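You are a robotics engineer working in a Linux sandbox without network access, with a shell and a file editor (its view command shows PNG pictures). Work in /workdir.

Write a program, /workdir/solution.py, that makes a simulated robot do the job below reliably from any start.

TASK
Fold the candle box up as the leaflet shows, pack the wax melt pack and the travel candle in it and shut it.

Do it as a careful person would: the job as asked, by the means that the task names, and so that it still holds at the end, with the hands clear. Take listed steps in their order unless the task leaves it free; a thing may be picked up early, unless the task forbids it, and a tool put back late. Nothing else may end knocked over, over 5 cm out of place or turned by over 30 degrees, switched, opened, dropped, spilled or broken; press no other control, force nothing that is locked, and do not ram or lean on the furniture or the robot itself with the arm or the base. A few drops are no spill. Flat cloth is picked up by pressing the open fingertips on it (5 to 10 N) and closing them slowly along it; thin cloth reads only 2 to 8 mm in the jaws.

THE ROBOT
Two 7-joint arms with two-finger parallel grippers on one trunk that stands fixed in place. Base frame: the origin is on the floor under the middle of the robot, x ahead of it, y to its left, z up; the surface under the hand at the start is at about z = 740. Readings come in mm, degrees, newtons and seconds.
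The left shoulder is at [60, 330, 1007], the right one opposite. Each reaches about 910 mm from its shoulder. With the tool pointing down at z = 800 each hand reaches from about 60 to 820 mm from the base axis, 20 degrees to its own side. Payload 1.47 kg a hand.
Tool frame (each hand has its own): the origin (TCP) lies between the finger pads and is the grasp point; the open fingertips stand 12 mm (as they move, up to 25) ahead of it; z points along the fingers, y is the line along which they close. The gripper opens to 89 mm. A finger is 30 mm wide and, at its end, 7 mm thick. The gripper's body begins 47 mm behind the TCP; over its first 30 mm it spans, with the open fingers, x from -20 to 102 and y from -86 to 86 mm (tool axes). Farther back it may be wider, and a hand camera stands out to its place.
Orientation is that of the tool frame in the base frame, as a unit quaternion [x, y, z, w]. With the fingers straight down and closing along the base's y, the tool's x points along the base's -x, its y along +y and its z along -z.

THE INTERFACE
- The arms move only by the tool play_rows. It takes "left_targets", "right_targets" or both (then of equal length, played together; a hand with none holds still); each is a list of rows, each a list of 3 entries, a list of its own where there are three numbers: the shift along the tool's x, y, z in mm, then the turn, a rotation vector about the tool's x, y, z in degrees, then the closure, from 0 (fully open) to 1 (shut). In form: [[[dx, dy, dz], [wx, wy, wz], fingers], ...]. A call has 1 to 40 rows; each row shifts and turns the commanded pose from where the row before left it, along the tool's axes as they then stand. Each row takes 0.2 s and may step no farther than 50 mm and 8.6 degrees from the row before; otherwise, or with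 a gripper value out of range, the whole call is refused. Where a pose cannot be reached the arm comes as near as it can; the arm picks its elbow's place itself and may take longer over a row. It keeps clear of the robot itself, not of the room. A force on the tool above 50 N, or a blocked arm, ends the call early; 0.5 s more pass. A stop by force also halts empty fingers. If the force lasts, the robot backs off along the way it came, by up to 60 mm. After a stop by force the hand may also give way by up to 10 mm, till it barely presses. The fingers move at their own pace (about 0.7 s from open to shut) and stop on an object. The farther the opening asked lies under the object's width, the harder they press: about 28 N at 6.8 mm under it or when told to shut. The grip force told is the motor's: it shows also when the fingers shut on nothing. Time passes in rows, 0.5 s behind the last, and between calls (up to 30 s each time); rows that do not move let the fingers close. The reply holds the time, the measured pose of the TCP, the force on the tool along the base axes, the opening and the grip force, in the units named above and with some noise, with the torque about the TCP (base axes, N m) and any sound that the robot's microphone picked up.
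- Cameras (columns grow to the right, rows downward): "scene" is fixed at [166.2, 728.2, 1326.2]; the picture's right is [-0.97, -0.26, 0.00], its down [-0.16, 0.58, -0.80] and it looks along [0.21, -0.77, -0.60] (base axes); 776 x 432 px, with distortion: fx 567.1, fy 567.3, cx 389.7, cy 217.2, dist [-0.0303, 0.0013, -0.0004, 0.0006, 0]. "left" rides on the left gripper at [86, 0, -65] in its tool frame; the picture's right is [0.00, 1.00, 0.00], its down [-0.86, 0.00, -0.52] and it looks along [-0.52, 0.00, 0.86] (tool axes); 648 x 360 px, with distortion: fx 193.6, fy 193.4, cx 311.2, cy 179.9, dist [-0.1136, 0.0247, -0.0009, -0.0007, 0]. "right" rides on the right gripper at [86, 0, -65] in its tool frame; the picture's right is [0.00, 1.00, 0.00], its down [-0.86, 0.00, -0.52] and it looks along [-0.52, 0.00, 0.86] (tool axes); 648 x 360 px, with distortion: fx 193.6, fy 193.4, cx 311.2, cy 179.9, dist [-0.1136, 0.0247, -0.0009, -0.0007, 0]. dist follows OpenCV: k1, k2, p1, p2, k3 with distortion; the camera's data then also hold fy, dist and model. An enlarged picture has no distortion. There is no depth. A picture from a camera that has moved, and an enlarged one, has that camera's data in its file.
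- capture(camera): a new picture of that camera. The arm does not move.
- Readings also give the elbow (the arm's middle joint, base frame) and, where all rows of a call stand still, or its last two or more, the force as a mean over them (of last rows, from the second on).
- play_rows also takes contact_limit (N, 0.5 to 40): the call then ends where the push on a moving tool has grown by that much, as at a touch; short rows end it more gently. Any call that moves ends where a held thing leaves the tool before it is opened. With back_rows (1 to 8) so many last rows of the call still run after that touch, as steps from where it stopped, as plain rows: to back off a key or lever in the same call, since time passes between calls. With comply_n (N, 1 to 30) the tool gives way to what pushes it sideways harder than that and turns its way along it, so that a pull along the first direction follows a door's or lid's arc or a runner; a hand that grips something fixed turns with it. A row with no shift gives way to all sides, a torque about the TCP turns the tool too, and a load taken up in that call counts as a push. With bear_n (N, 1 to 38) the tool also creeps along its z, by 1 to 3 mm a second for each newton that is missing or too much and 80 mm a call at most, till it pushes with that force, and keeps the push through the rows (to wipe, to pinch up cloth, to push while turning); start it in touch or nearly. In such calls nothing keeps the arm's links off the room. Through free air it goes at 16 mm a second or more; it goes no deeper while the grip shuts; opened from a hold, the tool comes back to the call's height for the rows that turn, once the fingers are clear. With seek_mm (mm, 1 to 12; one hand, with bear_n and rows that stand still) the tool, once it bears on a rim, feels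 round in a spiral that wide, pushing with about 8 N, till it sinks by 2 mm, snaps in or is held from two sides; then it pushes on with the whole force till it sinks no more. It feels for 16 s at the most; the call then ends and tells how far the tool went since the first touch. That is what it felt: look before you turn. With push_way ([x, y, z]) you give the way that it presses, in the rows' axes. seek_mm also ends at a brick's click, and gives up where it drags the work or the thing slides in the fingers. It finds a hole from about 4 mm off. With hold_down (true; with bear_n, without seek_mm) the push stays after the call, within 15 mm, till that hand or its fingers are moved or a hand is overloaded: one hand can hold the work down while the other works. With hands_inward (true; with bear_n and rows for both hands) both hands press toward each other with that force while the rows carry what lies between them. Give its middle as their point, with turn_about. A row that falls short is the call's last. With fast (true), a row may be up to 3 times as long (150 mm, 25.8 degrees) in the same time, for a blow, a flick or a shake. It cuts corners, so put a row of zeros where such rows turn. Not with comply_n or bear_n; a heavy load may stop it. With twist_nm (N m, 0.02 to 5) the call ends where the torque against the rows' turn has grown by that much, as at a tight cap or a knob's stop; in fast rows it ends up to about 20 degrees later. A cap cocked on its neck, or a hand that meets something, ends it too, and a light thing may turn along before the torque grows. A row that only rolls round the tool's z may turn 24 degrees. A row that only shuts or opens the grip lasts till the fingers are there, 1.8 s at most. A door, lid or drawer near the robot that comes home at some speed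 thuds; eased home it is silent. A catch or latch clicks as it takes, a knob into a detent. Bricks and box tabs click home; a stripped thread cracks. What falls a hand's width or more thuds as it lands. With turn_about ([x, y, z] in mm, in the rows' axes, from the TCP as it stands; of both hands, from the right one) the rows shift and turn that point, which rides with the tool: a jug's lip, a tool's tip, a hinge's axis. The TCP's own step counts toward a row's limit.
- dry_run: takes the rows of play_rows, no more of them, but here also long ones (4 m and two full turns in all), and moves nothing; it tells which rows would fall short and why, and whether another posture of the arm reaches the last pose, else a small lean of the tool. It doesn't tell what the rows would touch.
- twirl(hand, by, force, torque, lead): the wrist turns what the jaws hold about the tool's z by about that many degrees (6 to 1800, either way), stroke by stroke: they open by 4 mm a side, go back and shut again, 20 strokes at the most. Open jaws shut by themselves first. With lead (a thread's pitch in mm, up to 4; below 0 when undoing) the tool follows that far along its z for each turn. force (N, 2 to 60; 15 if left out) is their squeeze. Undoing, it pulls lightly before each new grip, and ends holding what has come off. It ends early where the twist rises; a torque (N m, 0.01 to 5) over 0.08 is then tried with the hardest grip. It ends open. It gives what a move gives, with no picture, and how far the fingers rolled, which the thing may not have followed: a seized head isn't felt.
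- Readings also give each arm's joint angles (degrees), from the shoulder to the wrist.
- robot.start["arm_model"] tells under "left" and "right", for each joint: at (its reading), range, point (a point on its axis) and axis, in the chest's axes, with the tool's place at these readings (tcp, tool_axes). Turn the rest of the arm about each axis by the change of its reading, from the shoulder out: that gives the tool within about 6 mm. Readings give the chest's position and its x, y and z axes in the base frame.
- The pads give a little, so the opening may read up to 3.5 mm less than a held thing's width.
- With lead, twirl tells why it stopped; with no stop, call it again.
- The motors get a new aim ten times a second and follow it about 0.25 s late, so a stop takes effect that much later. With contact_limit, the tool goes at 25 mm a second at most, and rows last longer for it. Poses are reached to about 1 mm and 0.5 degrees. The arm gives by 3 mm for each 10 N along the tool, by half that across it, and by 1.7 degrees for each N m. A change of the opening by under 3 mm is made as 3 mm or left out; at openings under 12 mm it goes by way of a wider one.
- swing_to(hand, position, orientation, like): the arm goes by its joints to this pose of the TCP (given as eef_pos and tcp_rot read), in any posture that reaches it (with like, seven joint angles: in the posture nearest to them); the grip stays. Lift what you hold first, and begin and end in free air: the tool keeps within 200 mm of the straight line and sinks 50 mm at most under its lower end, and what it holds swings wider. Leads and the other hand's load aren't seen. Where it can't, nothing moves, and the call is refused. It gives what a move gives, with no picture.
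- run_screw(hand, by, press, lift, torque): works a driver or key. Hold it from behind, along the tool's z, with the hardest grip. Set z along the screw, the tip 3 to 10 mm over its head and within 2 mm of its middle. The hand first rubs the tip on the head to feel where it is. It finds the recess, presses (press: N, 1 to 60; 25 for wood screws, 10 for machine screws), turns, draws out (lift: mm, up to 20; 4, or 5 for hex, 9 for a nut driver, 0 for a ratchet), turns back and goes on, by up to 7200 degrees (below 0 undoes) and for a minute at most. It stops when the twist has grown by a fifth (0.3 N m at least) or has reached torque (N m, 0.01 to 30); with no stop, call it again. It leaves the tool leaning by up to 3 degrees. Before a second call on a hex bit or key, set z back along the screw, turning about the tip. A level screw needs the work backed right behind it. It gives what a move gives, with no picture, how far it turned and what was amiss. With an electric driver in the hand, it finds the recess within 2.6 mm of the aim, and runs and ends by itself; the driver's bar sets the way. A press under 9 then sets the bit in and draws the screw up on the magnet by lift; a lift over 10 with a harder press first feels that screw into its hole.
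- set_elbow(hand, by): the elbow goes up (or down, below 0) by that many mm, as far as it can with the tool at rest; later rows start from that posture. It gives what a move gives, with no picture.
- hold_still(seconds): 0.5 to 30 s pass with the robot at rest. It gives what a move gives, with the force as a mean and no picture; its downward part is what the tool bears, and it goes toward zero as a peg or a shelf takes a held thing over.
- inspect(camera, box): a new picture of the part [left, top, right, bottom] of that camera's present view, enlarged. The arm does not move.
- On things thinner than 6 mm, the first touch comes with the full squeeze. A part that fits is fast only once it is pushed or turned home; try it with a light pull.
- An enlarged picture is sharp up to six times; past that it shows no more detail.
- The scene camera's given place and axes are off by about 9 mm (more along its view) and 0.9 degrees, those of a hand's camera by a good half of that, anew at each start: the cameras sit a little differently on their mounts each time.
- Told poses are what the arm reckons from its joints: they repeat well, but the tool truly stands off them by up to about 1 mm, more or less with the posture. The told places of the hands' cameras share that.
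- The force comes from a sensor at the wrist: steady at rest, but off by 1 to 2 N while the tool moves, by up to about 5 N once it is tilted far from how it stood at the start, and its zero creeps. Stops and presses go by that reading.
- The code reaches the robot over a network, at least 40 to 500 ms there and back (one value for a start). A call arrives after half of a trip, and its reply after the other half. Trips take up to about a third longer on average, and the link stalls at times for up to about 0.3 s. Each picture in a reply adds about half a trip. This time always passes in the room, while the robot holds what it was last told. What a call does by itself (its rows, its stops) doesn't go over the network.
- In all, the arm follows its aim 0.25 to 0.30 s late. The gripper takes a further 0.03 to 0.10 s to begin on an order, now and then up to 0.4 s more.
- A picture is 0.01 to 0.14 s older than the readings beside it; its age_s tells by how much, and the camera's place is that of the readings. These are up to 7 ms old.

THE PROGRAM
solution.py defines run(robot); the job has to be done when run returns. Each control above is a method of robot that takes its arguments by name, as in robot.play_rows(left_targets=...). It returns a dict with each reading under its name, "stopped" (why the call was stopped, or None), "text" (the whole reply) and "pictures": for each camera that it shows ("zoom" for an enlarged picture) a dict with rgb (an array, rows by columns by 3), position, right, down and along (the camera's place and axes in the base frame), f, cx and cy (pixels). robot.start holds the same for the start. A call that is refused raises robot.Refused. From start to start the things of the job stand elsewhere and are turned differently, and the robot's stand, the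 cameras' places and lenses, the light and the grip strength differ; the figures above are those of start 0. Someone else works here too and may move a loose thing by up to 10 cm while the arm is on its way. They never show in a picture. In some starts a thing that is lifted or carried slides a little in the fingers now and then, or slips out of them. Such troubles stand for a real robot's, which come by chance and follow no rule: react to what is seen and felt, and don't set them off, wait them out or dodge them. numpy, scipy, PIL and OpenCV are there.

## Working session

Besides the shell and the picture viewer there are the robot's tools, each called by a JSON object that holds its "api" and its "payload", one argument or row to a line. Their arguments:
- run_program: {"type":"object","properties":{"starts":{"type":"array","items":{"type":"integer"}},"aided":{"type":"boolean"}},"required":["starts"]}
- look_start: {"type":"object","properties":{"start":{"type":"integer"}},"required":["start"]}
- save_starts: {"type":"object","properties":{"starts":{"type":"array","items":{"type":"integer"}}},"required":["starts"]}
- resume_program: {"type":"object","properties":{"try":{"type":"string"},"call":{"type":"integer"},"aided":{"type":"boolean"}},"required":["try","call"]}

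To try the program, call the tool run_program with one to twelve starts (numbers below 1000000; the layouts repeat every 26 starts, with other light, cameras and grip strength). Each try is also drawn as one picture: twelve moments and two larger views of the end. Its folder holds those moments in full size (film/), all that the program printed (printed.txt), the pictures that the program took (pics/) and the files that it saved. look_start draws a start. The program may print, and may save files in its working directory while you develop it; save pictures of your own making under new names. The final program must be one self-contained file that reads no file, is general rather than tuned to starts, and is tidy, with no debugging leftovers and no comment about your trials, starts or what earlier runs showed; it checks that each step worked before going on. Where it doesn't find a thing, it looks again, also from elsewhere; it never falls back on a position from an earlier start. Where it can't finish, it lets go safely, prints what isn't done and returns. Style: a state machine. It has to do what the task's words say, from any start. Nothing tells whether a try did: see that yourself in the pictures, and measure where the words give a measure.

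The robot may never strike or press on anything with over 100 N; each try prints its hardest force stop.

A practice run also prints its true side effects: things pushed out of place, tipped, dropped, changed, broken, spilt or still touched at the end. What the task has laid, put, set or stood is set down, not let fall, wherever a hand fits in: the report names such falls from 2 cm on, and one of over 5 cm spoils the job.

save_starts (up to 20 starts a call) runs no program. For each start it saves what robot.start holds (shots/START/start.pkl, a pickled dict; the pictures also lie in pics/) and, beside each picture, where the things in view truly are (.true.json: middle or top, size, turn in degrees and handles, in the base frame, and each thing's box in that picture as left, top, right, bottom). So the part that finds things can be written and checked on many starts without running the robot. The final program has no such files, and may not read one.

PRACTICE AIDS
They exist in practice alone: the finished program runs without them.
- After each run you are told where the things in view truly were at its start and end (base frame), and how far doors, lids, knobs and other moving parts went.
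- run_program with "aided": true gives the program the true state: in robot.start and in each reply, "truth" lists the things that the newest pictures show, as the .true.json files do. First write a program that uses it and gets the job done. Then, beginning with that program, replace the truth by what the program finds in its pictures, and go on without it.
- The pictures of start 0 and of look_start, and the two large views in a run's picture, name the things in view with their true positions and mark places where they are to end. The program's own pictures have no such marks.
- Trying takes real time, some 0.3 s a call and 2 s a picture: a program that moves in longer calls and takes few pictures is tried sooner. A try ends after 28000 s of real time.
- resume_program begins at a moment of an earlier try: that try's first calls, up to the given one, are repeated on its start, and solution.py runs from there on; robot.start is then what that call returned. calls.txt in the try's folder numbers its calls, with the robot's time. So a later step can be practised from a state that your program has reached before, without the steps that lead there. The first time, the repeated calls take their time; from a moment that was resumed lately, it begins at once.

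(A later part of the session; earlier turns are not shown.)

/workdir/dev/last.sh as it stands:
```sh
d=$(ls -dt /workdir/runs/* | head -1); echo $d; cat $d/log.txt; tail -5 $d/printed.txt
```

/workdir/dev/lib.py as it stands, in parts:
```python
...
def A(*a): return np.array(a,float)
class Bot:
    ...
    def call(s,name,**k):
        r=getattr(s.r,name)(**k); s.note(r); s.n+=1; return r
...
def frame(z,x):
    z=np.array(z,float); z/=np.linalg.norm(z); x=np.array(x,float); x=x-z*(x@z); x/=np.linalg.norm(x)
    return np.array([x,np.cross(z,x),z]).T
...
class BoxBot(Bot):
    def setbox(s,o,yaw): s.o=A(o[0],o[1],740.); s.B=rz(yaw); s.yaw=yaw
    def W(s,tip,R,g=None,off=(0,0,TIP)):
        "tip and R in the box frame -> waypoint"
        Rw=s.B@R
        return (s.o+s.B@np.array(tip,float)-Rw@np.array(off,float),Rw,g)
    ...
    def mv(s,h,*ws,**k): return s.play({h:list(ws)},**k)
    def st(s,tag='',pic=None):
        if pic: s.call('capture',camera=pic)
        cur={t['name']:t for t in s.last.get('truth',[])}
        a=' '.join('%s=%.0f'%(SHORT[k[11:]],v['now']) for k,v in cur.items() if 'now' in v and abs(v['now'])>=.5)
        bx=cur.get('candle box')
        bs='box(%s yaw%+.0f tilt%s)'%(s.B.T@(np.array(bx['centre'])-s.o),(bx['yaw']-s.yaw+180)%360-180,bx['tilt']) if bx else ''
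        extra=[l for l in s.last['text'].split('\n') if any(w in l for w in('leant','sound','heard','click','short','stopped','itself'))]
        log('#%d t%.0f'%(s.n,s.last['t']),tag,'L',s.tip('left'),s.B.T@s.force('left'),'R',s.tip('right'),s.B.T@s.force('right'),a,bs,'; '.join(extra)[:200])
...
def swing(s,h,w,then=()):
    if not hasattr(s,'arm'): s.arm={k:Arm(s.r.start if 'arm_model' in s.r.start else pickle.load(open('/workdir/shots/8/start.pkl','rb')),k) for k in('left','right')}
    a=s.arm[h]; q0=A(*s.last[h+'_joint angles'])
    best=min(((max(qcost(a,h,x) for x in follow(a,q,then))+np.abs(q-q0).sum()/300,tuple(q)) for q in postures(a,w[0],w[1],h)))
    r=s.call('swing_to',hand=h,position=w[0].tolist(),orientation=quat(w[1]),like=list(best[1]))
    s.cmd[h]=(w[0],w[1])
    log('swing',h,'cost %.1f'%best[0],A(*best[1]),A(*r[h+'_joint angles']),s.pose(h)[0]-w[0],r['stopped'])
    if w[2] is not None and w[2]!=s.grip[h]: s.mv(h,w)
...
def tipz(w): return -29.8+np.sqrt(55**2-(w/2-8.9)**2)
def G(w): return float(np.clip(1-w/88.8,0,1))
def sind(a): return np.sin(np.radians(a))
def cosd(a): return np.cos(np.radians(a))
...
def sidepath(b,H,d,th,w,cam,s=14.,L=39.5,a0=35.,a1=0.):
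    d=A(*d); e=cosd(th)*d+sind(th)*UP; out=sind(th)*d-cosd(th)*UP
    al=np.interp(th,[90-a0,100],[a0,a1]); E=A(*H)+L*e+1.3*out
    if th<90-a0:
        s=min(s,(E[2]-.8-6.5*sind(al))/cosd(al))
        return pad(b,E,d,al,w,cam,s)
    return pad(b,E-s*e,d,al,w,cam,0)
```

{"api": "resume_program", "payload": {
  "try": "022_start8",
  "call": 52,
  "aided": true
}}

```text
start 8: the program ran to its end; ended at 238 s after 20 calls; force stops 1, the hardest at 53 N; side effects: candle box is still touched; picture: runs/023_start8/film.png
truly, at the start (base frame, mm): candle box middle [436.0, -4.0, 741.0], turned 170.0 degrees; wax melt pack middle [610.0, -216.0, 752.0], turned 137.0 degrees; candle box inside top [436.0, -6.0, 743.0], turned 170.0 degrees; travel candle middle [617.0, 73.0, 754.0], turned -82.0 degrees; candle box lid middle [407.0, -164.0, 741.0], turned to -0.0 degrees (shut 90.0, open 0.0); candle box lid flap middle [393.0, -237.0, 741.0], turned to 0.0 degrees (shut 90.0, open 0.0); candle box left lid wing middle [484.0, -181.0, 741.0], turned to 0.0 degrees (shut 90.0, open 0.0); candle box right lid wing middle [329.0, -152.0, 741.0], turned to 0.0 degrees (shut 90.0, open 0.0); candle box back wall middle [421.0, -87.0, 741.0], turned to -0.0 degrees (shut 90.0, open 0.0); candle box left back ear middle [508.0, -102.0, 741.0], turned to 0.0 degrees (shut 90.0, open 0.0); yellow t-shirt middle [440.0, 286.0, 768.0], its own corners (two of the hem, then the upper outer ends) [[377.0, 304.0, 742.0], [406.0, 217.0, 742.0], [436.0, 190.0, 741.0], [396.0, 368.0, 741.0]], the middle of its top edge [540.0, 265.0, 742.0], 20% lying open; candle box right back ear middle [334.0, -70.0, 741.0], turned to 0.0 degrees (shut 90.0, open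 0.0); candle box inner wall middle [459.0, 123.0, 741.0], turned to 0.0 degrees (shut 90.0, open 0.0); candle box wall top middle [455.0, 101.0, 741.0], turned to 0.0 degrees (shut 90.0, open 0.0); candle box right front ear middle [364.0, 95.0, 741.0], turned to -0.0 degrees (shut 90.0, open 0.0); candle box front wall middle [451.0, 78.0, 741.0], turned to -0.0 degrees (shut 90.0, open 0.0)
truly, at the end (base frame, mm): candle box middle [447.0, -4.0, 741.0], turned 170.0 degrees; wax melt pack middle [610.0, -216.0, 752.0], turned 137.0 degrees; candle box inside top [447.0, -6.0, 743.0], turned 170.0 degrees; travel candle middle [617.0, 73.0, 754.0], turned -82.0 degrees; candle box right side middle [377.0, 8.0, 761.0], turned to 84.9 degrees (shut 90.0, open 0.0); candle box left side middle [534.0, -20.0, 742.0], turned to 1.2 degrees (shut 90.0, open 0.0); candle box front wall middle [462.0, 78.0, 742.0], turned to 0.3 degrees (shut 90.0, open 0.0); candle box back wall middle [432.0, -87.0, 741.0], turned to 0.0 degrees (shut 90.0, open 0.0); candle box right back ear middle [359.0, -72.0, 760.0], turned to -10.6 degrees (shut 90.0, open 0.0); candle box right front ear middle [388.0, 92.0, 760.0], turned to -10.6 degrees (shut 90.0, open 0.0); candle box wall top middle [466.0, 101.0, 742.0], turned to -0.0 degrees (shut 90.0, open 0.0); candle box left back ear middle [519.0, -102.0, 742.0], turned to -0.0 degrees (shut 90.0, open 0.0); candle box left front ear middle [549.0, 64.0, 742.0], turned to 0.2 degrees (shut 90.0, open 0.0); candle box inner wall middle [470.0, 123.0, 742.0], turned to -0.0 degrees (shut 90.0, open 0.0); candle box lid middle [418.0, -164.0, 741.0], turned to -0.0 degrees (shut 90.0, open 0.0); candle box right lid wing middle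 [340.0, -153.0, 742.0], turned to 1.4 degrees (shut 90.0, open 0.0)
truly, parts that move: candle box lid turns from 90 (shut) to 0 (open) degrees: -0 at the start, -0 to 1.4 on the way, -0 at the end; candle box lid flap turns from 90 (shut) to 0 (open) degrees: 0 at the start, 0 to 0 on the way, 0 at the end; candle box left lid wing turns from 90 (shut) to 0 (open) degrees: 0 at the start, 0 to 0 on the way, -0 at the end; candle box right lid wing turns from 90 (shut) to 0 (open) degrees: 0 at the start, 0 to 1.4 on the way, 1.4 at the end; candle box back wall turns from 90 (shut) to 0 (open) degrees: -0 at the start, -0 to 1.8 on the way, 0 at the end; candle box left back ear turns from 90 (shut) to 0 (open) degrees: 0 at the start, 0 to 0 on the way, -0 at the end; candle box right back ear turns from 90 (shut) to 0 (open) degrees: 0 at the start, -21 to 0.1 on the way, -10.6 at the end; candle box inner wall turns from 90 (shut) to 0 (open) degrees: 0 at the start, 0 to 0 on the way, -0 at the end
```

```bash
cd /workdir; sh dev/last.sh | sed -E 's/ R \[[^]]*\] \[[^]]*\]//' | cut -c1-190
```

```text
/workdir/runs/023_start8
#2 t122   back35 M=-35 L [85.   0.1 21.7] [-0.3  0.1 -0.1] RS=47 LS=1 FW=1 RW=1 box([0. 0. 1.] yaw+0 tilt0) 
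#3 t125 th95 M=104 L [55.2  0.2 31.1] [ 3.5  0.8 -1.5] RS=96 LS=1 FW=1 RW=1 box([ 0.2 -1.   1. ] yaw+0 tilt0) 
#4 t127 th110 M=158 L [48.6  0.4 29.4] [ 4.2  0.9 -0.7] RS=108 LS=1 FW=1 RW=1 box([ 0.2 -1.   1. ] yaw+0 tilt0) 
#5 t131   back45 M=-45 L [79.8  0.2 27.1] [-0.3  0.1 -0.2] RS=57 LS=1 FW=1 RW=1 box([ 0.2 -1.   1. ] yaw+0 tilt0) 
#6 t135 th115 M=140 L [45.9  0.3 29. ] [ 4.   0.4 -0.3] RS=113 LS=1 FW=1 RW=1 box([ 0.2 -1.   1. ] yaw+0 tilt0) 
#7 t137 th130 M=267 L [39.6  0.1 26.1] [4.7 0.2 1.3] RS=126 LS=1 FW=1 RW=1 box([ 0.2 -1.   1. ] yaw+0 tilt0) 
#8 t141   back55 M=-60 L [74.6 -0.1 32. ] [-0.6 -0.3 -0.3] RS=68 LS=1 FW=1 RW=1 box([ 0.2 -1.   1. ] yaw+0 tilt0) 
#9 t162 free L [74.8  0.7 31.9] [-0.3  0.1 -0.1] RS=68 LS=1 FW=1 RW=1 box([-0.8 -1.2  1. ] yaw+0 tilt0) 
#10 t166 th135 M=625 L [36.8  0.4 24.2] [ 6.1 -1.1  2.8] RS=132 LS=1 RW=1 box([-0.8 -1.2  1. ] yaw+0 tilt0) 
#11 t168 th150 M=1721 L [34.3  0.3 22.1] [15.4 -3.4 13.2] RS=138 LS=1 RBE=-6 RFE=-6 RW=1 box([-0.8 -1.2  1. ] yaw+0 tilt0) 
#12 t173   back65 M=-28 L [70.1  0.5 33.8] [-0.1  0.1 -0.1] RS=78 LS=1 RBE=-1 RFE=-1 RW=1 box([-0.8 -1.2  1. ] yaw+0 tilt0) 
#13 t178 th150 M=1733 L [33.9  0.6 22. ] [14.9 -3.5 13.7] RS=138 LS=1 RBE=-7 RFE=-7 RW=1 box([-0.8 -1.2  1. ] yaw+0 tilt0) 
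#14 t179 th165 M=3266 L [31.4  0.6 20.4] [25.2 -6.6 27.8] RS=143 LS=1 RBE=-18 RFE=-18 RW=1 box([-1.8 -1.3  1. ] yaw+0 tilt0) 
#15 t184   back70 M=-30 L [66.4  0.2 33.3] [-0.2 -0.   0.1] RS=83 LS=1 RBE=-8 RFE=-8 RW=1 box([-1.8 -1.3  1. ] yaw+0 tilt0) 
#16 t189 th163 M=3059 L [31.3  1.2 20.2] [22.6 -6.1 25.4] RS=143 LS=1 RBE=-18 RFE=-18 RW=1 box([-1.8 -1.3  1. ] yaw+0 tilt0) 
#17 t191 th178 M=373 L [28.1  2.1 20.9] [4.  0.4 6.3] RS=142 LS=1 RBE=-21 RFE=-21 RW=1 box([-6.1 -0.1  1. ] yaw+0 tilt0) stopped in row 4 (left hand): the force on the tool passed its limit 
#18 t196   back75 M=14 L [66.6 -0.8 30.8] [ 0.   0.5 -0.3] RS=85 LS=1 RFE=-11 RBE=-11 RW=1 box([-7.2  0.8  1. ] yaw+0 tilt0) 
#19 t207 free L [66.5 -0.7 30.8] [-0.4  0.2  0. ] RS=85 LS=1 RBE=-11 RFE=-11 RW=1 box([-7.1 -0.2  1. ] yaw+0 tilt0) 
#20 t238 free L [66.5 -0.7 30.8] [-0.2  0.2 -0.1] RS=85 LS=1 RBE=-11 RFE=-11 RW=1 box([-7.1 -0.2  1. ] yaw+0 tilt0) 
```

```bash
cd /workdir
cat > solution.py <<'EOF'
import sys; sys.path.insert(0,'/workdir/dev')
from lib import *
def run(robot):
    b=BoxBot(robot); b.setbox([447,-4],170); b.call('capture',camera='scene'); h='left'
    b.mv(h,b.W([100,0,60],b.B.T@b.cmd[h][1]),b.W([100,-60,120],b.B.T@b.cmd[h][1]))
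    def E(a,w,z=22,r=33):
        e=A(-sind(a),-cosd(a),0)
        return b.W(A(71,-60.7,z)+r*e,frame([0,0,-1],-e),G(w) if w else 1,(0,0,tipz(max(w,3))))
    b.swing(h,E(-10,30,90),[E(0,0),E(75,0),E(150,0)])
    b.mv(h,E(-10,30))
    cur=-10
    for pk,t,back in((100,0,52),(100,0,52),(100,10,56),(100,30,60),(100,60,62),(125,0,70),(125,30,75),(148,0,82),(148,30,88)):
        b.mv(h,*[E(cur,0)]*3,*[E(a,0) for a in np.linspace(cur,pk,12)]); b.st('peak%g'%pk)
        for i in range(0,t,30): b.call('hold_still',seconds=min(t,30))
        b.mv(h,*[E(a,0) for a in np.linspace(pk,back,8)],*[E(back,30)]*3); cur=back; b.st('   held%g'%t)
    for i in range(3): b.call('hold_still',seconds=30); b.st('free')
EOF
```

```text
(no output)
```

{"api": "resume_program", "payload": {
  "try": "023_start8",
  "call": 70,
  "aided": true
}}

```text
start 8: the program ran to its end; ended at 544 s after 32 calls; force stops 1, the hardest at 53 N; side effects: candle box is still touched; picture: runs/024_start8/film.png
truly, at the start (base frame, mm): candle box middle [436.0, -4.0, 741.0], turned 170.0 degrees; wax melt pack middle [610.0, -216.0, 752.0], turned 137.0 degrees; candle box inside top [436.0, -6.0, 743.0], turned 170.0 degrees; travel candle middle [617.0, 73.0, 754.0], turned -82.0 degrees; candle box lid middle [407.0, -164.0, 741.0], turned to -0.0 degrees (shut 90.0, open 0.0); candle box lid flap middle [393.0, -237.0, 741.0], turned to 0.0 degrees (shut 90.0, open 0.0); candle box left lid wing middle [484.0, -181.0, 741.0], turned to 0.0 degrees (shut 90.0, open 0.0); candle box right lid wing middle [329.0, -152.0, 741.0], turned to 0.0 degrees (shut 90.0, open 0.0); candle box back wall middle [421.0, -87.0, 741.0], turned to -0.0 degrees (shut 90.0, open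 0.0); candle box left back ear middle [508.0, -102.0, 741.0], turned to 0.0 degrees (shut 90.0, open 0.0); yellow t-shirt middle [440.0, 286.0, 768.0], its own corners (two of the hem, then the upper outer ends) [[377.0, 304.0, 742.0], [406.0, 217.0, 742.0], [436.0, 190.0, 741.0], [396.0, 368.0, 741.0]], the middle of its top edge [540.0, 265.0, 742.0], 20% lying open; candle box right back ear middle [334.0, -70.0, 741.0], turned to 0.0 degrees (shut 90.0, open 0.0); candle box inner wall middle [459.0, 123.0, 741.0], turned to 0.0 degrees (shut 90.0, open 0.0); candle box wall top middle [455.0, 101.0, 741.0], turned to 0.0 degrees (shut 90.0, open 0.0); candle box right front ear middle [364.0, 95.0, 741.0], turned to -0.0 degrees (shut 90.0, open 0.0); candle box front wall middle [451.0, 78.0, 741.0], turned to -0.0 degrees (shut 90.0, open 0.0)
truly, at the end (base frame, mm): candle box middle [438.0, -3.0, 741.0], turned 169.0 degrees; candle box inside top [438.0, -5.0, 743.0], turned 169.0 degrees; travel candle middle [617.0, 73.0, 754.0], turned -82.0 degrees; candle box right front ear middle [404.0, 67.0, 763.0], turned to 86.3 degrees (shut 90.0, open 0.0); candle box front wall middle [454.0, 79.0, 742.0], turned to 1.1 degrees (shut 90.0, open 0.0); candle box wall top middle [458.0, 101.0, 742.0], turned to -0.0 degrees (shut 90.0, open 0.0); candle box right side middle [369.0, 10.0, 761.0], turned to 85.1 degrees (shut 90.0, open 0.0); candle box left side middle [525.0, -20.0, 742.0], turned to 1.1 degrees (shut 90.0, open 0.0); candle box inner wall middle [462.0, 124.0, 743.0], turned to -0.0 degrees (shut 90.0, open 0.0); candle box back wall middle [423.0, -86.0, 741.0], turned to 0.0 degrees (shut 90.0, open 0.0); candle box left front ear middle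 [541.0, 64.0, 742.0], turned to 1.3 degrees (shut 90.0, open 0.0); candle box left back ear middle [510.0, -101.0, 742.0], turned to 0.2 degrees (shut 90.0, open 0.0); candle box right back ear middle [349.0, -71.0, 760.0], turned to -10.6 degrees (shut 90.0, open 0.0); candle box lid middle [408.0, -163.0, 741.0], turned to -0.0 degrees (shut 90.0, open 0.0); candle box left lid wing middle [485.0, -180.0, 742.0], turned to 0.0 degrees (shut 90.0, open 0.0); candle box right lid wing middle [330.0, -151.0, 742.0], turned to 1.3 degrees (shut 90.0, open 0.0)
truly, parts that move: candle box lid turns from 90 (shut) to 0 (open) degrees: -0 at the start, -0 to -0 on the way, -0 at the end; candle box lid flap turns from 90 (shut) to 0 (open) degrees: 0 at the start, 0 to 0 on the way, 0 at the end; candle box left lid wing turns from 90 (shut) to 0 (open) degrees: 0 at the start, 0 to 0 on the way, 0 at the end; candle box right lid wing turns from 90 (shut) to 0 (open) degrees: 0 at the start, 0 to 1.4 on the way, 1.3 at the end; candle box back wall turns from 90 (shut) to 0 (open) degrees: -0 at the start, -0.3 to -0 on the way, 0 at the end; candle box left back ear turns from 90 (shut) to 0 (open) degrees: 0 at the start, 0 to 0.2 on the way, 0.2 at the end; candle box right back ear turns from 90 (shut) to 0 (open) degrees: 0 at the start, -21 to 0.1 on the way, -10.6 at the end; candle box inner wall turns from 90 (shut) to 0 (open) degrees: 0 at the start, 0 to 0 on the way, -0 at the end
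```

```bash
cd /workdir; sh dev/last.sh | sed -E 's/ R \[[^]]*\] \[[^]]*\]//; s/ L \[[^]]*\]//; s/ (LS|RW|FW)=1//g' | cut -c1-150
```

```text
/workdir/runs/024_start8
swing left cost 8.4 [-27.7  -7.1  62.7 140.8   9.3  42.8 -62.1] [-23.6  -6.2  58.5 140.8   7.7  42.7 -60.9] [0.4 0.3 0.2] None
#6 t213 peak100 [ 0.9 -2.   3.1] RFE=100 RS=90 RBE=-11 box([2.  0.3 1. ] yaw+0 tilt0) 
#7 t216    held0 [-0.   0.2  0.2] RFE=51 RS=85 RBE=-11 box([2.  0.3 1. ] yaw+1 tilt0) 
#8 t221 peak100 [-0.  -0.5  0. ] RFE=100 RS=87 RBE=-11 box([ 3.1 -0.5  1. ] yaw+1 tilt0) 
#9 t224    held0 [-0.4  0.3  0. ] RFE=54 RS=85 RBE=-11 box([1.8 1.3 1. ] yaw+1 tilt0) 
#10 t229 peak100 [-0.9  0.4  0.2] RFE=100 RS=87 RBE=-11 box([ 3.1 -0.5  1. ] yaw+1 tilt0) 
#12 t243    held10 [-0.1  0.4 -0.2] RFE=59 RS=85 RBE=-11 box([2.8 1.5 1. ] yaw+1 tilt0) 
#13 t247 peak100 [-0.6  1.3 -0.2] RFE=100 RS=86 RBE=-11 box([ 3.1 -0.5  1. ] yaw+1 tilt0) 
#15 t282    held30 [-0.2  0.4 -0.1] RFE=59 RS=85 RBE=-11 box([3.  0.5 1. ] yaw+1 tilt0) 
#16 t286 peak100 [-1.5 -0.1 -0.1] RFE=101 RS=86 RBE=-11 box([ 5.1 -0.1  1. ] yaw+1 tilt0) 
#19 t351    held60 [-0.3  0.1  0.2] RFE=59 RS=85 RBE=-11 box([3.9 0.7 1. ] yaw+2 tilt0) 
#20 t356 peak125 [-0.5  0.4  0. ] RFE=125 RS=86 RBE=-11 box([ 5.3 -1.1  2. ] yaw+0 tilt0) 
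#21 t359    held0 [-0.1  0.3  0.2] RFE=66 RS=85 RBE=-11 box([4.9 0.9 1. ] yaw+1 tilt0) 
#22 t364 peak125 [0.3 0.8 0.1] RFE=124 RS=85 RBE=-11 box([ 6.4 -1.9  2. ] yaw-1 tilt0) 
#24 t398    held30 [0.3 0.2 0.3] RFE=73 RS=85 RBE=-11 box([6.9 1.2 1. ] yaw+1 tilt0) 
#25 t403 peak148 [ 1.1 -0.   0.3] RFE=146 RS=85 FW=2 RBE=-11 LFE=2 box([ 7.4 -1.7  3. ] yaw-3 tilt2) 
#26 t409    held0 [ 0.2 -0.1  0.1] RFE=82 RS=85 LFE=1 RBE=-11 box([6.9 1.2 1. ] yaw+0 tilt0) 
#27 t414 peak148 [0.8 0.3 0.3] RFE=145 RS=85 FW=2 RBE=-11 LFE=2 box([ 8.4 -1.6  4. ] yaw-4 tilt2) 
#29 t451    held30 [0.2 0.2 0. ] RFE=86 RS=85 LFE=1 RBE=-11 box([8.9 1.6 1. ] yaw-1 tilt0) 
#30 t482 free [-0.   0.2  0.5] RFE=86 RS=85 LFE=1 RBE=-11 box([9.  0.6 1. ] yaw-1 tilt0) 
#31 t513 free [0.2 0.2 0.1] RFE=86 RS=85 LFE=1 RBE=-11 box([9.  0.6 1. ] yaw-1 tilt0) 
#32 t544 free [-0.1  0.3  0.2] RFE=86 RS=85 LFE=1 RBE=-11 box([9.  0.6 1. ] yaw-1 tilt0) 
```

```bash
cd /workdir; ls; ls runs | tail -5
```

```text
dev
pics
runs
shots
solution.py
start0
020_start8
021_start8
022_start8
023_start8
024_start8
```

```bash
cd /workdir; cat dev/lib.py; cat dev/cam.py; cat dev/last.sh; cat solution.py
```

```text
import numpy as np, cv2, pickle, time
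from scipy.spatial.transform import Rotation as Rot
np.set_printoptions(precision=1,suppress=True,linewidth=200)
def rz(d): return Rot.from_euler('z',d,degrees=True).as_matrix()
def rx(d): return Rot.from_euler('x',d,degrees=True).as_matrix()
def ry(d): return Rot.from_euler('y',d,degrees=True).as_matrix()
DOWN=np.diag([-1.,1.,-1.])
def A(*a): return np.array(a,float)
class Bot:
    def __init__(s,robot):
        s.r=robot; s.last=dict(robot.start); s.truth={}; s.note(robot.start)
        s.cmd={h:s.pose(h) for h in('left','right')}
        s.grip={h:float(np.clip(1-s.last[h+'_grip_width']/88.8,0,1)) for h in('left','right')}
        s.n=0
    def note(s,r):
        s.last.update(r)
        for t in r.get('truth',[]) or []: s.truth[t['name']]=t
    def call(s,name,**k):
        r=getattr(s.r,name)(**k); s.note(r); s.n+=1; return r
    def pose(s,h): return np.array(s.last[h+'_eef_pos'],float),Rot.from_quat(s.last[h+'_tcp_rot']).as_matrix()
    def force(s,h): return np.array(s.last[h+'_contact_force'],float)
    def rows(s,h,way,step,ang):
        pass
    def play(s,ways,step=30.,ang=8.,**k):
        """ways: {hand:[(p,R,g),...]} equal lengths"""
        cur={h:(s.cmd[h][0].copy(),s.cmd[h][1].copy(),s.grip[h]) for h in ways}
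        seq={h:[] for h in ways}
        for i in range(len(next(iter(ways.values())))):
            n=1
            for h in ways:
                p,R,g=ways[h][i]
                n=max(n,int(np.ceil(np.linalg.norm(p-cur[h][0])/step-1e-6)),int(np.ceil(np.degrees(Rot.from_matrix(cur[h][1].T@R).magnitude())/ang-1e-6)))
            for h in ways:
                p,R,g=ways[h][i]; p0,R0,g0=cur[h]
                if g is None: g=g0
                w=Rot.from_matrix(R0.T@R).as_rotvec()
                for j in range(1,n+1): seq[h].append((p0+(p-p0)*j/n,R0@Rot.from_rotvec(w*j/n).as_matrix(),g))
                cur[h]=(np.array(p,float),R,g)
        N=len(next(iter(seq.values())))
        for a in range(0,N,40):
            args={}
            for h in ways:
                p0,R0=s.cmd[h]; rows=[]
                for p,R,g in seq[h][a:a+40]:
                    rows.append([(R0.T@(p-p0)).tolist(),Rot.from_matrix(R0.T@R).as_rotvec(degrees=True).tolist(),float(g)]); p0,R0=p,R
                args[h+'_targets']=rows; s.cmd[h]=(p0,R0); s.grip[h]=g
            r=s.call('play_rows',**args,**k)
            bad='out of reach' in r['text'] or 'short by' in r['text']
            if r['stopped'] or bad or 'bear_n' in k or 'comply_n' in k:
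                for h in ways: s.cmd[h]=s.pose(h)
                if r['stopped'] or bad: break
        return r
    def go(s,h,p,R=None,g=None,**k):
        return s.play({h:[(np.array(p,float),s.cmd[h][1] if R is None else R,g)]},**k)
    def ang(s):
        return {k.replace('candle box ',''):v['now'] for k,v in s.truth.items() if 'now' in v}

class Arm:
    """Product-of-exponentials arm from robot.start['arm_model']."""
    def __init__(s,start,h):
        m=start['arm_model'][h]; c=np.array(start['chest position']); Rc=np.array(start['chest axes']).T
        s.at=np.array(m['at']); s.lo,s.hi=np.array(m['range']).T
        s.pt=np.array(m['point'])@Rc.T+c; ax=np.array(m['axis'])@Rc.T; s.ax=ax/np.linalg.norm(ax,axis=1)[:,None]
        s.p=Rc@np.array(m['tcp'])+c; s.R=Rot.from_matrix(Rc@np.array(m['tool_axes']).T).as_matrix()
        s.K=np.array([[[0,-a[2],a[1]],[a[2],0,-a[0]],[-a[1],a[0],0]] for a in s.ax]); s.K2=s.K@s.K
    def fk(s,q):
        R=np.eye(3); t=np.zeros(3); P=np.empty((7,3)); X=np.empty((7,3)); d=np.radians(q-s.at)
        Rs=np.eye(3)+np.sin(d)[:,None,None]*s.K+(1-np.cos(d))[:,None,None]*s.K2
        for i in range(7):
            P[i]=R@s.pt[i]+t; X[i]=R@s.ax[i]
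            t=t+R@(s.pt[i]-Rs[i]@s.pt[i]); R=R@Rs[i]
        return R@s.p+t,R@s.R,P,X
    def jac(s,q):
        p,R,P,X=s.fk(q)
        return p,R,np.vstack([np.cross(X,p-P).T/300.,X.T]),P,X
    def ik(s,p,R,q,n=30):
        q=np.array(q,float)
        for _ in range(n):
            p0,R0,J,P,X=s.jac(q)
            e=np.r_[(p-p0)/300.,Rot.from_matrix(R@R0.T).as_rotvec()]
            if np.abs(e).max()<1e-4: return q,True
            e*=min(1,0.3/np.linalg.norm(e))
            q=q+np.degrees(J.T@np.linalg.solve(J@J.T+1e-4*np.eye(6),e))
        return q,False
def quat(R): return Rot.from_matrix(R).as_quat().tolist()
def frame(z,x):
    z=np.array(z,float); z/=np.linalg.norm(z); x=np.array(x,float); x=x-z*(x@z); x/=np.linalg.norm(x)
    return np.array([x,np.cross(z,x),z]).T
LOG=open('log.txt','w') if 0 else None
import io,contextlib
_log=[]
def log(*a):
    s=' '.join(str(x) for x in a); _log.append(s); open('log.txt','w').write('\n'.join(_log)+'\n')
TIP=24.5
SHORT={'left side':'LS','right side':'RS','left front ear':'LFE','right front ear':'RFE','left back ear':'LBE','right back ear':'RBE','front wall':'FW','wall top':'WT','inner wall':'IW','back wall':'BW','lid':'LID','left lid wing':'LW','right lid wing':'RW','lid flap':'FL'}
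class BoxBot(Bot):
    def setbox(s,o,yaw): s.o=A(o[0],o[1],740.); s.B=rz(yaw); s.yaw=yaw
    def W(s,tip,R,g=None,off=(0,0,TIP)):
        "tip and R in the box frame -> waypoint"
        Rw=s.B@R
        return (s.o+s.B@np.array(tip,float)-Rw@np.array(off,float),Rw,g)
    def tip(s,h,off=(0,0,TIP)):
        p,R=s.pose(h); return s.B.T@(p+R@np.array(off,float)-s.o)
    def mv(s,h,*ws,**k): return s.play({h:list(ws)},**k)
    def st(s,tag='',pic=None):
        if pic: s.call('capture',camera=pic)
        cur={t['name']:t for t in s.last.get('truth',[])}
        a=' '.join('%s=%.0f'%(SHORT[k[11:]],v['now']) for k,v in cur.items() if 'now' in v and abs(v['now'])>=.5)
        bx=cur.get('candle box')
        bs='box(%s yaw%+.0f tilt%s)'%(s.B.T@(np.array(bx['centre'])-s.o),(bx['yaw']-s.yaw+180)%360-180,bx['tilt']) if bx else ''
        extra=[l for l in s.last['text'].split('\n') if any(w in l for w in('leant','sound','heard','click','short','stopped','itself'))]
        log('#%d t%.0f'%(s.n,s.last['t']),tag,'L',s.tip('left'),s.B.T@s.force('left'),'R',s.tip('right'),s.B.T@s.force('right'),a,bs,'; '.join(extra)[:200])
    def snap(s,name,P=(0,0,20),w=110):
        import cam
        if not hasattr(s,'sc'): s.sc=(s.r.start.get('pictures') or {}).get('scene') or s.call('capture',camera='scene')['pictures']['scene']
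        sc=s.sc
        c=cam.proj(sc,s.o+s.B@np.array(P,float))
        r=s.call('inspect',camera='scene',box=[int(c[0]-w),int(c[1]-w*.56),int(c[0]+w),int(c[1]+w*.56)])
def tool(xdir,lean=0,leandir=None):
    "tool pointing down, its x along azimuth xdir; the wrist leant by `lean` degrees toward azimuth leandir"
    R=frame([0,0,-1],[np.cos(np.radians(xdir)),np.sin(np.radians(xdir)),0])
    d=np.radians(xdir if leandir is None else leandir)
    return Rot.from_rotvec(np.radians(lean)*A(-np.sin(d),np.cos(d),0)).as_matrix()@R

WALL=-490.
def qcost(a,h,q):
    p,R,P,X=a.fk(q)
    m=np.minimum(q-a.lo,a.hi-q)
    c=(np.maximum(0,30-m)**2).sum()/100+1e3*(m.min()<3)
    c+=max(0,1270-P[3,2])**2/3000
    c+=max(0,25-abs(q[5]))**2/100
    if h=='right': c+=max(0,WALL+20-((P[3]-85*X[3])[1]-55))**2/50
    return c
def postures(a,p,R,h):
    "IK solutions round the elbow's circle"
    out=[]; sg=1 if h=='right' else -1
    az=np.degrees(np.arctan2(p[1]-a.pt[0,1],p[0]-a.pt[0,0]))*sg
    for d in (-60,-30,0,30,60):
        for j7 in (-120,0,120):
          for j5 in (-60,0,60):
            q,ok=a.ik(p,R,A(az+d,10,-d,110,j5,60,j7))
            q=(q+180)%360-180
            if ok and (q>a.lo).all() and (q<a.hi).all() and not any(np.abs(q-o).max()<8 for o in out): out.append(q)
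    return out
def follow(a,q,ws):
    qs=[q]
    for p,R,*_ in ws:
        p0,R0,_,_=a.fk(q); w=Rot.from_matrix(R0.T@R).as_rotvec()
        n=int(max(np.linalg.norm(p-p0)/30,np.linalg.norm(w)/.14))+1
        for j in range(1,n+1):
            q,ok=a.ik(p0+(p-p0)*j/n,R0@Rot.from_rotvec(w*j/n).as_matrix(),q); qs.append(q)
    return qs
def swing(s,h,w,then=()):
    if not hasattr(s,'arm'): s.arm={k:Arm(s.r.start if 'arm_model' in s.r.start else pickle.load(open('/workdir/shots/8/start.pkl','rb')),k) for k in('left','right')}
    a=s.arm[h]; q0=A(*s.last[h+'_joint angles'])
    best=min(((max(qcost(a,h,x) for x in follow(a,q,then))+np.abs(q-q0).sum()/300,tuple(q)) for q in postures(a,w[0],w[1],h)))
    r=s.call('swing_to',hand=h,position=w[0].tolist(),orientation=quat(w[1]),like=list(best[1]))
    s.cmd[h]=(w[0],w[1])
    log('swing',h,'cost %.1f'%best[0],A(*best[1]),A(*r[h+'_joint angles']),s.pose(h)[0]-w[0],r['stopped'])
    if w[2] is not None and w[2]!=s.grip[h]: s.mv(h,w)
BoxBot.swing=swing
def tipz(w): return -29.8+np.sqrt(55**2-(w/2-8.9)**2)
def G(w): return float(np.clip(1-w/88.8,0,1))
def sind(a): return np.sin(np.radians(a))
def cosd(a): return np.cos(np.radians(a))
def moment(b,h,off,hx=69.,hz=1.3):
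    t=b.tip(h,off); F=b.B.T@b.force(h); return F[0]*(t[2]-hz)-F[2]*(t[0]-hx)
def bx(b): return b.B.T@(A(*b.truth['candle box']['centre'])-b.o)

UP=A(0,0,1)
def hinge_pose(b,H,d,lam,u,v,w,cam,n=UP,g=None):
    """Jaws across a hinge at H (box frame), flat panel along d; lean lam from n toward d; tips u from the hinge, mid-plane v off it."""
    d=A(*d); eu=sind(lam)*d+cosd(lam)*n; ev=cosd(lam)*d-sind(lam)*n
    R=frame(-eu,cam)
    return b.W(A(*H)+u*eu+v*ev,R,G(w) if g is None else g,(0,0,tipz(max(w,2.6))))
def torque(b,h,P):
    "moment about the box-frame point P, N mm, box axes"
    p,_=b.pose(h); F=b.force(h); T=A(*b.last[h+'_ft_torque'])*1000
    return b.B.T@(T+np.cross(p-(b.o+b.B@A(*P)),F))
def truebox(b):
    b.call('capture',camera='scene'); t=b.truth['candle box']; b.setbox(t['centre'],t['yaw'])
def drag(b,h,o,yaw,R0,at=(0,0),f=8):
    off=(0,0,12)
    b.mv(h,b.W([*at,14],R0,0,off)); b.mv(h,b.W([*at,0],R0,0,off),contact_limit=3,step=2)
    z=b.tip(h,off)[2]; b.cmd[h]=b.pose(h); still=(*b.cmd[h],0)
    b.setbox(o,yaw); end=b.W([*at,z],R0,0,off)
    b.mv(h,*[still]*6,end,end,end,bear_n=f,step=8,ang=2); b.st('dragged')
    b.mv(h,b.W([*at,60],R0,0,off))

def drag(b,h,o,yaw,R0,at=(0,0),depth=3.):
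    off=(0,0,12)
    b.mv(h,b.W([*at,20],R0,0,off)); b.mv(h,b.W([*at,2.6-depth],R0,0,off),step=4); b.st('pressed')
    b.setbox(o,yaw); end=b.W([*at,2.6-depth],R0,0,off)
    b.mv(h,end,end,step=8,ang=2); b.st('dragged')
    b.mv(h,b.W([*at,20],R0,0,off),step=8); b.st('up')

def pad(b,C,d,al,w,cam,s=0.,n=UP):
    """Inner pad of the outer finger as a ramp leant al toward d; the pad point s from the tip is at C."""
    d=A(*d); eu=sind(al)*d+cosd(al)*n; ev=cosd(al)*d-sind(al)*n
    return b.W(A(*C)-s*eu-ev*w/2,frame(-eu,cam),G(w),(0,0,tipz(w)))
def hold(b,h,P,R,f):
    b.mv(h,b.W([*P,25],R,1),b.W([*P,6],R,1)); b.mv(h,b.W([*P,0],R,1),contact_limit=2,step=2)
    b.mv(h,*[(*b.cmd[h],1)]*4,bear_n=f,hold_down=True,push_way=((b.B@R).T@A(0,0,-1)).tolist()); b.st('hold')

def sidepath(b,H,d,th,w,cam,s=14.,L=39.5,a0=35.,a1=0.):
    d=A(*d); e=cosd(th)*d+sind(th)*UP; out=sind(th)*d-cosd(th)*UP
    al=np.interp(th,[90-a0,100],[a0,a1]); E=A(*H)+L*e+1.3*out
    if th<90-a0:
        s=min(s,(E[2]-.8-6.5*sind(al))/cosd(al))
        return pad(b,E,d,al,w,cam,s)
    return pad(b,E-s*e,d,al,w,cam,0)
import numpy as np, cv2, json, pickle
def load(path):
    d=json.load(open(path.replace('.png','.json'))); d={k:(np.array(v,float) if isinstance(v,list) else v) for k,v in d.items()}
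    d['rgb']=cv2.imread(path)[:,:,::-1].copy(); return d
def proj(c,P):
    P=np.asarray(P,float); Q=(P-c['position'])@np.array([c['right'],c['down'],c['along']]).T
    z=np.maximum(Q[...,2],1e-3); x=Q[...,0]/z; y=Q[...,1]/z
    if 'dist' in c:
        k1,k2,p1,p2,k3=c['dist']; r=x*x+y*y; f=1+k1*r+k2*r*r+k3*r**3
        x,y=x*f+2*p1*x*y+p2*(r+2*x*x),y*f+p1*(r+2*y*y)+2*p2*x*y
    return np.stack([c['f']*x+c['cx'],c.get('fy',c['f'])*y+c['cy']],-1)
def warp(c,P):
    uv=proj(c,P).astype(np.float32)
    return cv2.remap(c['rgb'],uv[...,0],uv[...,1],cv2.INTER_LINEAR)
d=$(ls -dt /workdir/runs/* | head -1); echo $d; cat $d/log.txt; tail -5 $d/printed.txt
import sys; sys.path.insert(0,'/workdir/dev')
from lib import *
def run(robot):
    b=BoxBot(robot); b.setbox([447,-4],170); b.call('capture',camera='scene'); h='left'
    b.mv(h,b.W([100,0,60],b.B.T@b.cmd[h][1]),b.W([100,-60,120],b.B.T@b.cmd[h][1]))
    def E(a,w,z=22,r=33):
        e=A(-sind(a),-cosd(a),0)
        return b.W(A(71,-60.7,z)+r*e,frame([0,0,-1],-e),G(w) if w else 1,(0,0,tipz(max(w,3))))
    b.swing(h,E(-10,30,90),[E(0,0),E(75,0),E(150,0)])
    b.mv(h,E(-10,30))
    cur=-10
    for pk,t,back in((100,0,52),(100,0,52),(100,10,56),(100,30,60),(100,60,62),(125,0,70),(125,30,75),(148,0,82),(148,30,88)):
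        b.mv(h,*[E(cur,0)]*3,*[E(a,0) for a in np.linspace(cur,pk,12)]); b.st('peak%g'%pk)
        for i in range(0,t,30): b.call('hold_still',seconds=min(t,30))
        b.mv(h,*[E(a,0) for a in np.linspace(pk,back,8)],*[E(back,30)]*3); cur=back; b.st('   held%g'%t)
    for i in range(3): b.call('hold_still',seconds=30); b.st('free')
```

View /workdir/start0/pics/000_scene.png

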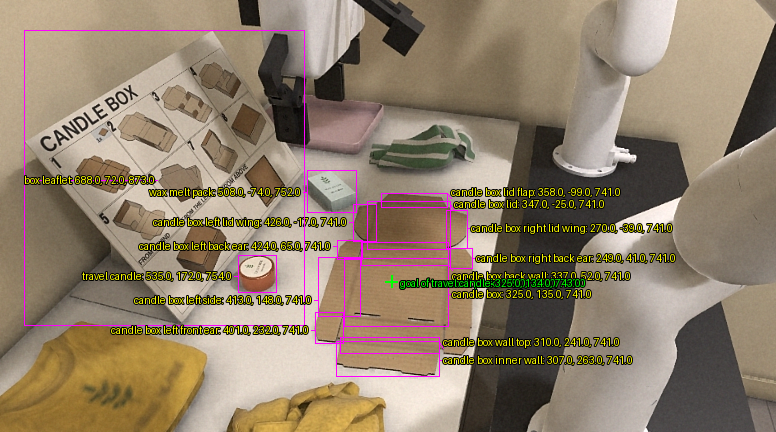

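```bash
cd /workdir
ls pics runs/024_start8 runs/024_start8/film; ls start0/pics; cat shots/8/*.true.json | head -c 3500; ls runs/00[1-4]*/pics | head -40
```

```text
pics:

runs/024_start8:
calls.txt
film
film.png
log.txt
pics
printed.txt
solution.py

runs/024_start8/film:
00_107s.png
01_125s.png
02_162s.png
03_173s.png
04_196s.png
05_213s.png
06_243s.png
07_317s.png
08_395s.png
09_445s.png
10_513s.png
11_544s.png
000_left.json
000_left.png
000_right.json
000_right.png
000_scene.json
000_scene.png
runs/003_start3/pics:
000_left.json
000_left.png
000_right.json
000_right.png
000_scene.json
000_scene.png
001_zoom.json
001_zoom.png
002_zoom.json
002_zoom.png
003_zoom.json
003_zoom.png
004_zoom.json
004_zoom.png
005_zoom.json
005_zoom.png

runs/004_start11/pics:
000_left.json
000_left.png
000_right.json
000_right.png
000_scene.json
000_scene.png
003_zoom.json
003_zoom.png
004_zoom.json
004_zoom.png
005_zoom.json
005_zoom.png
008_zoom.json
008_zoom.png
010_scene.json
010_scene.png
011_zoom.json
011_zoom.pngcat: 'shots/8/*.true.json': No such file or directory
```

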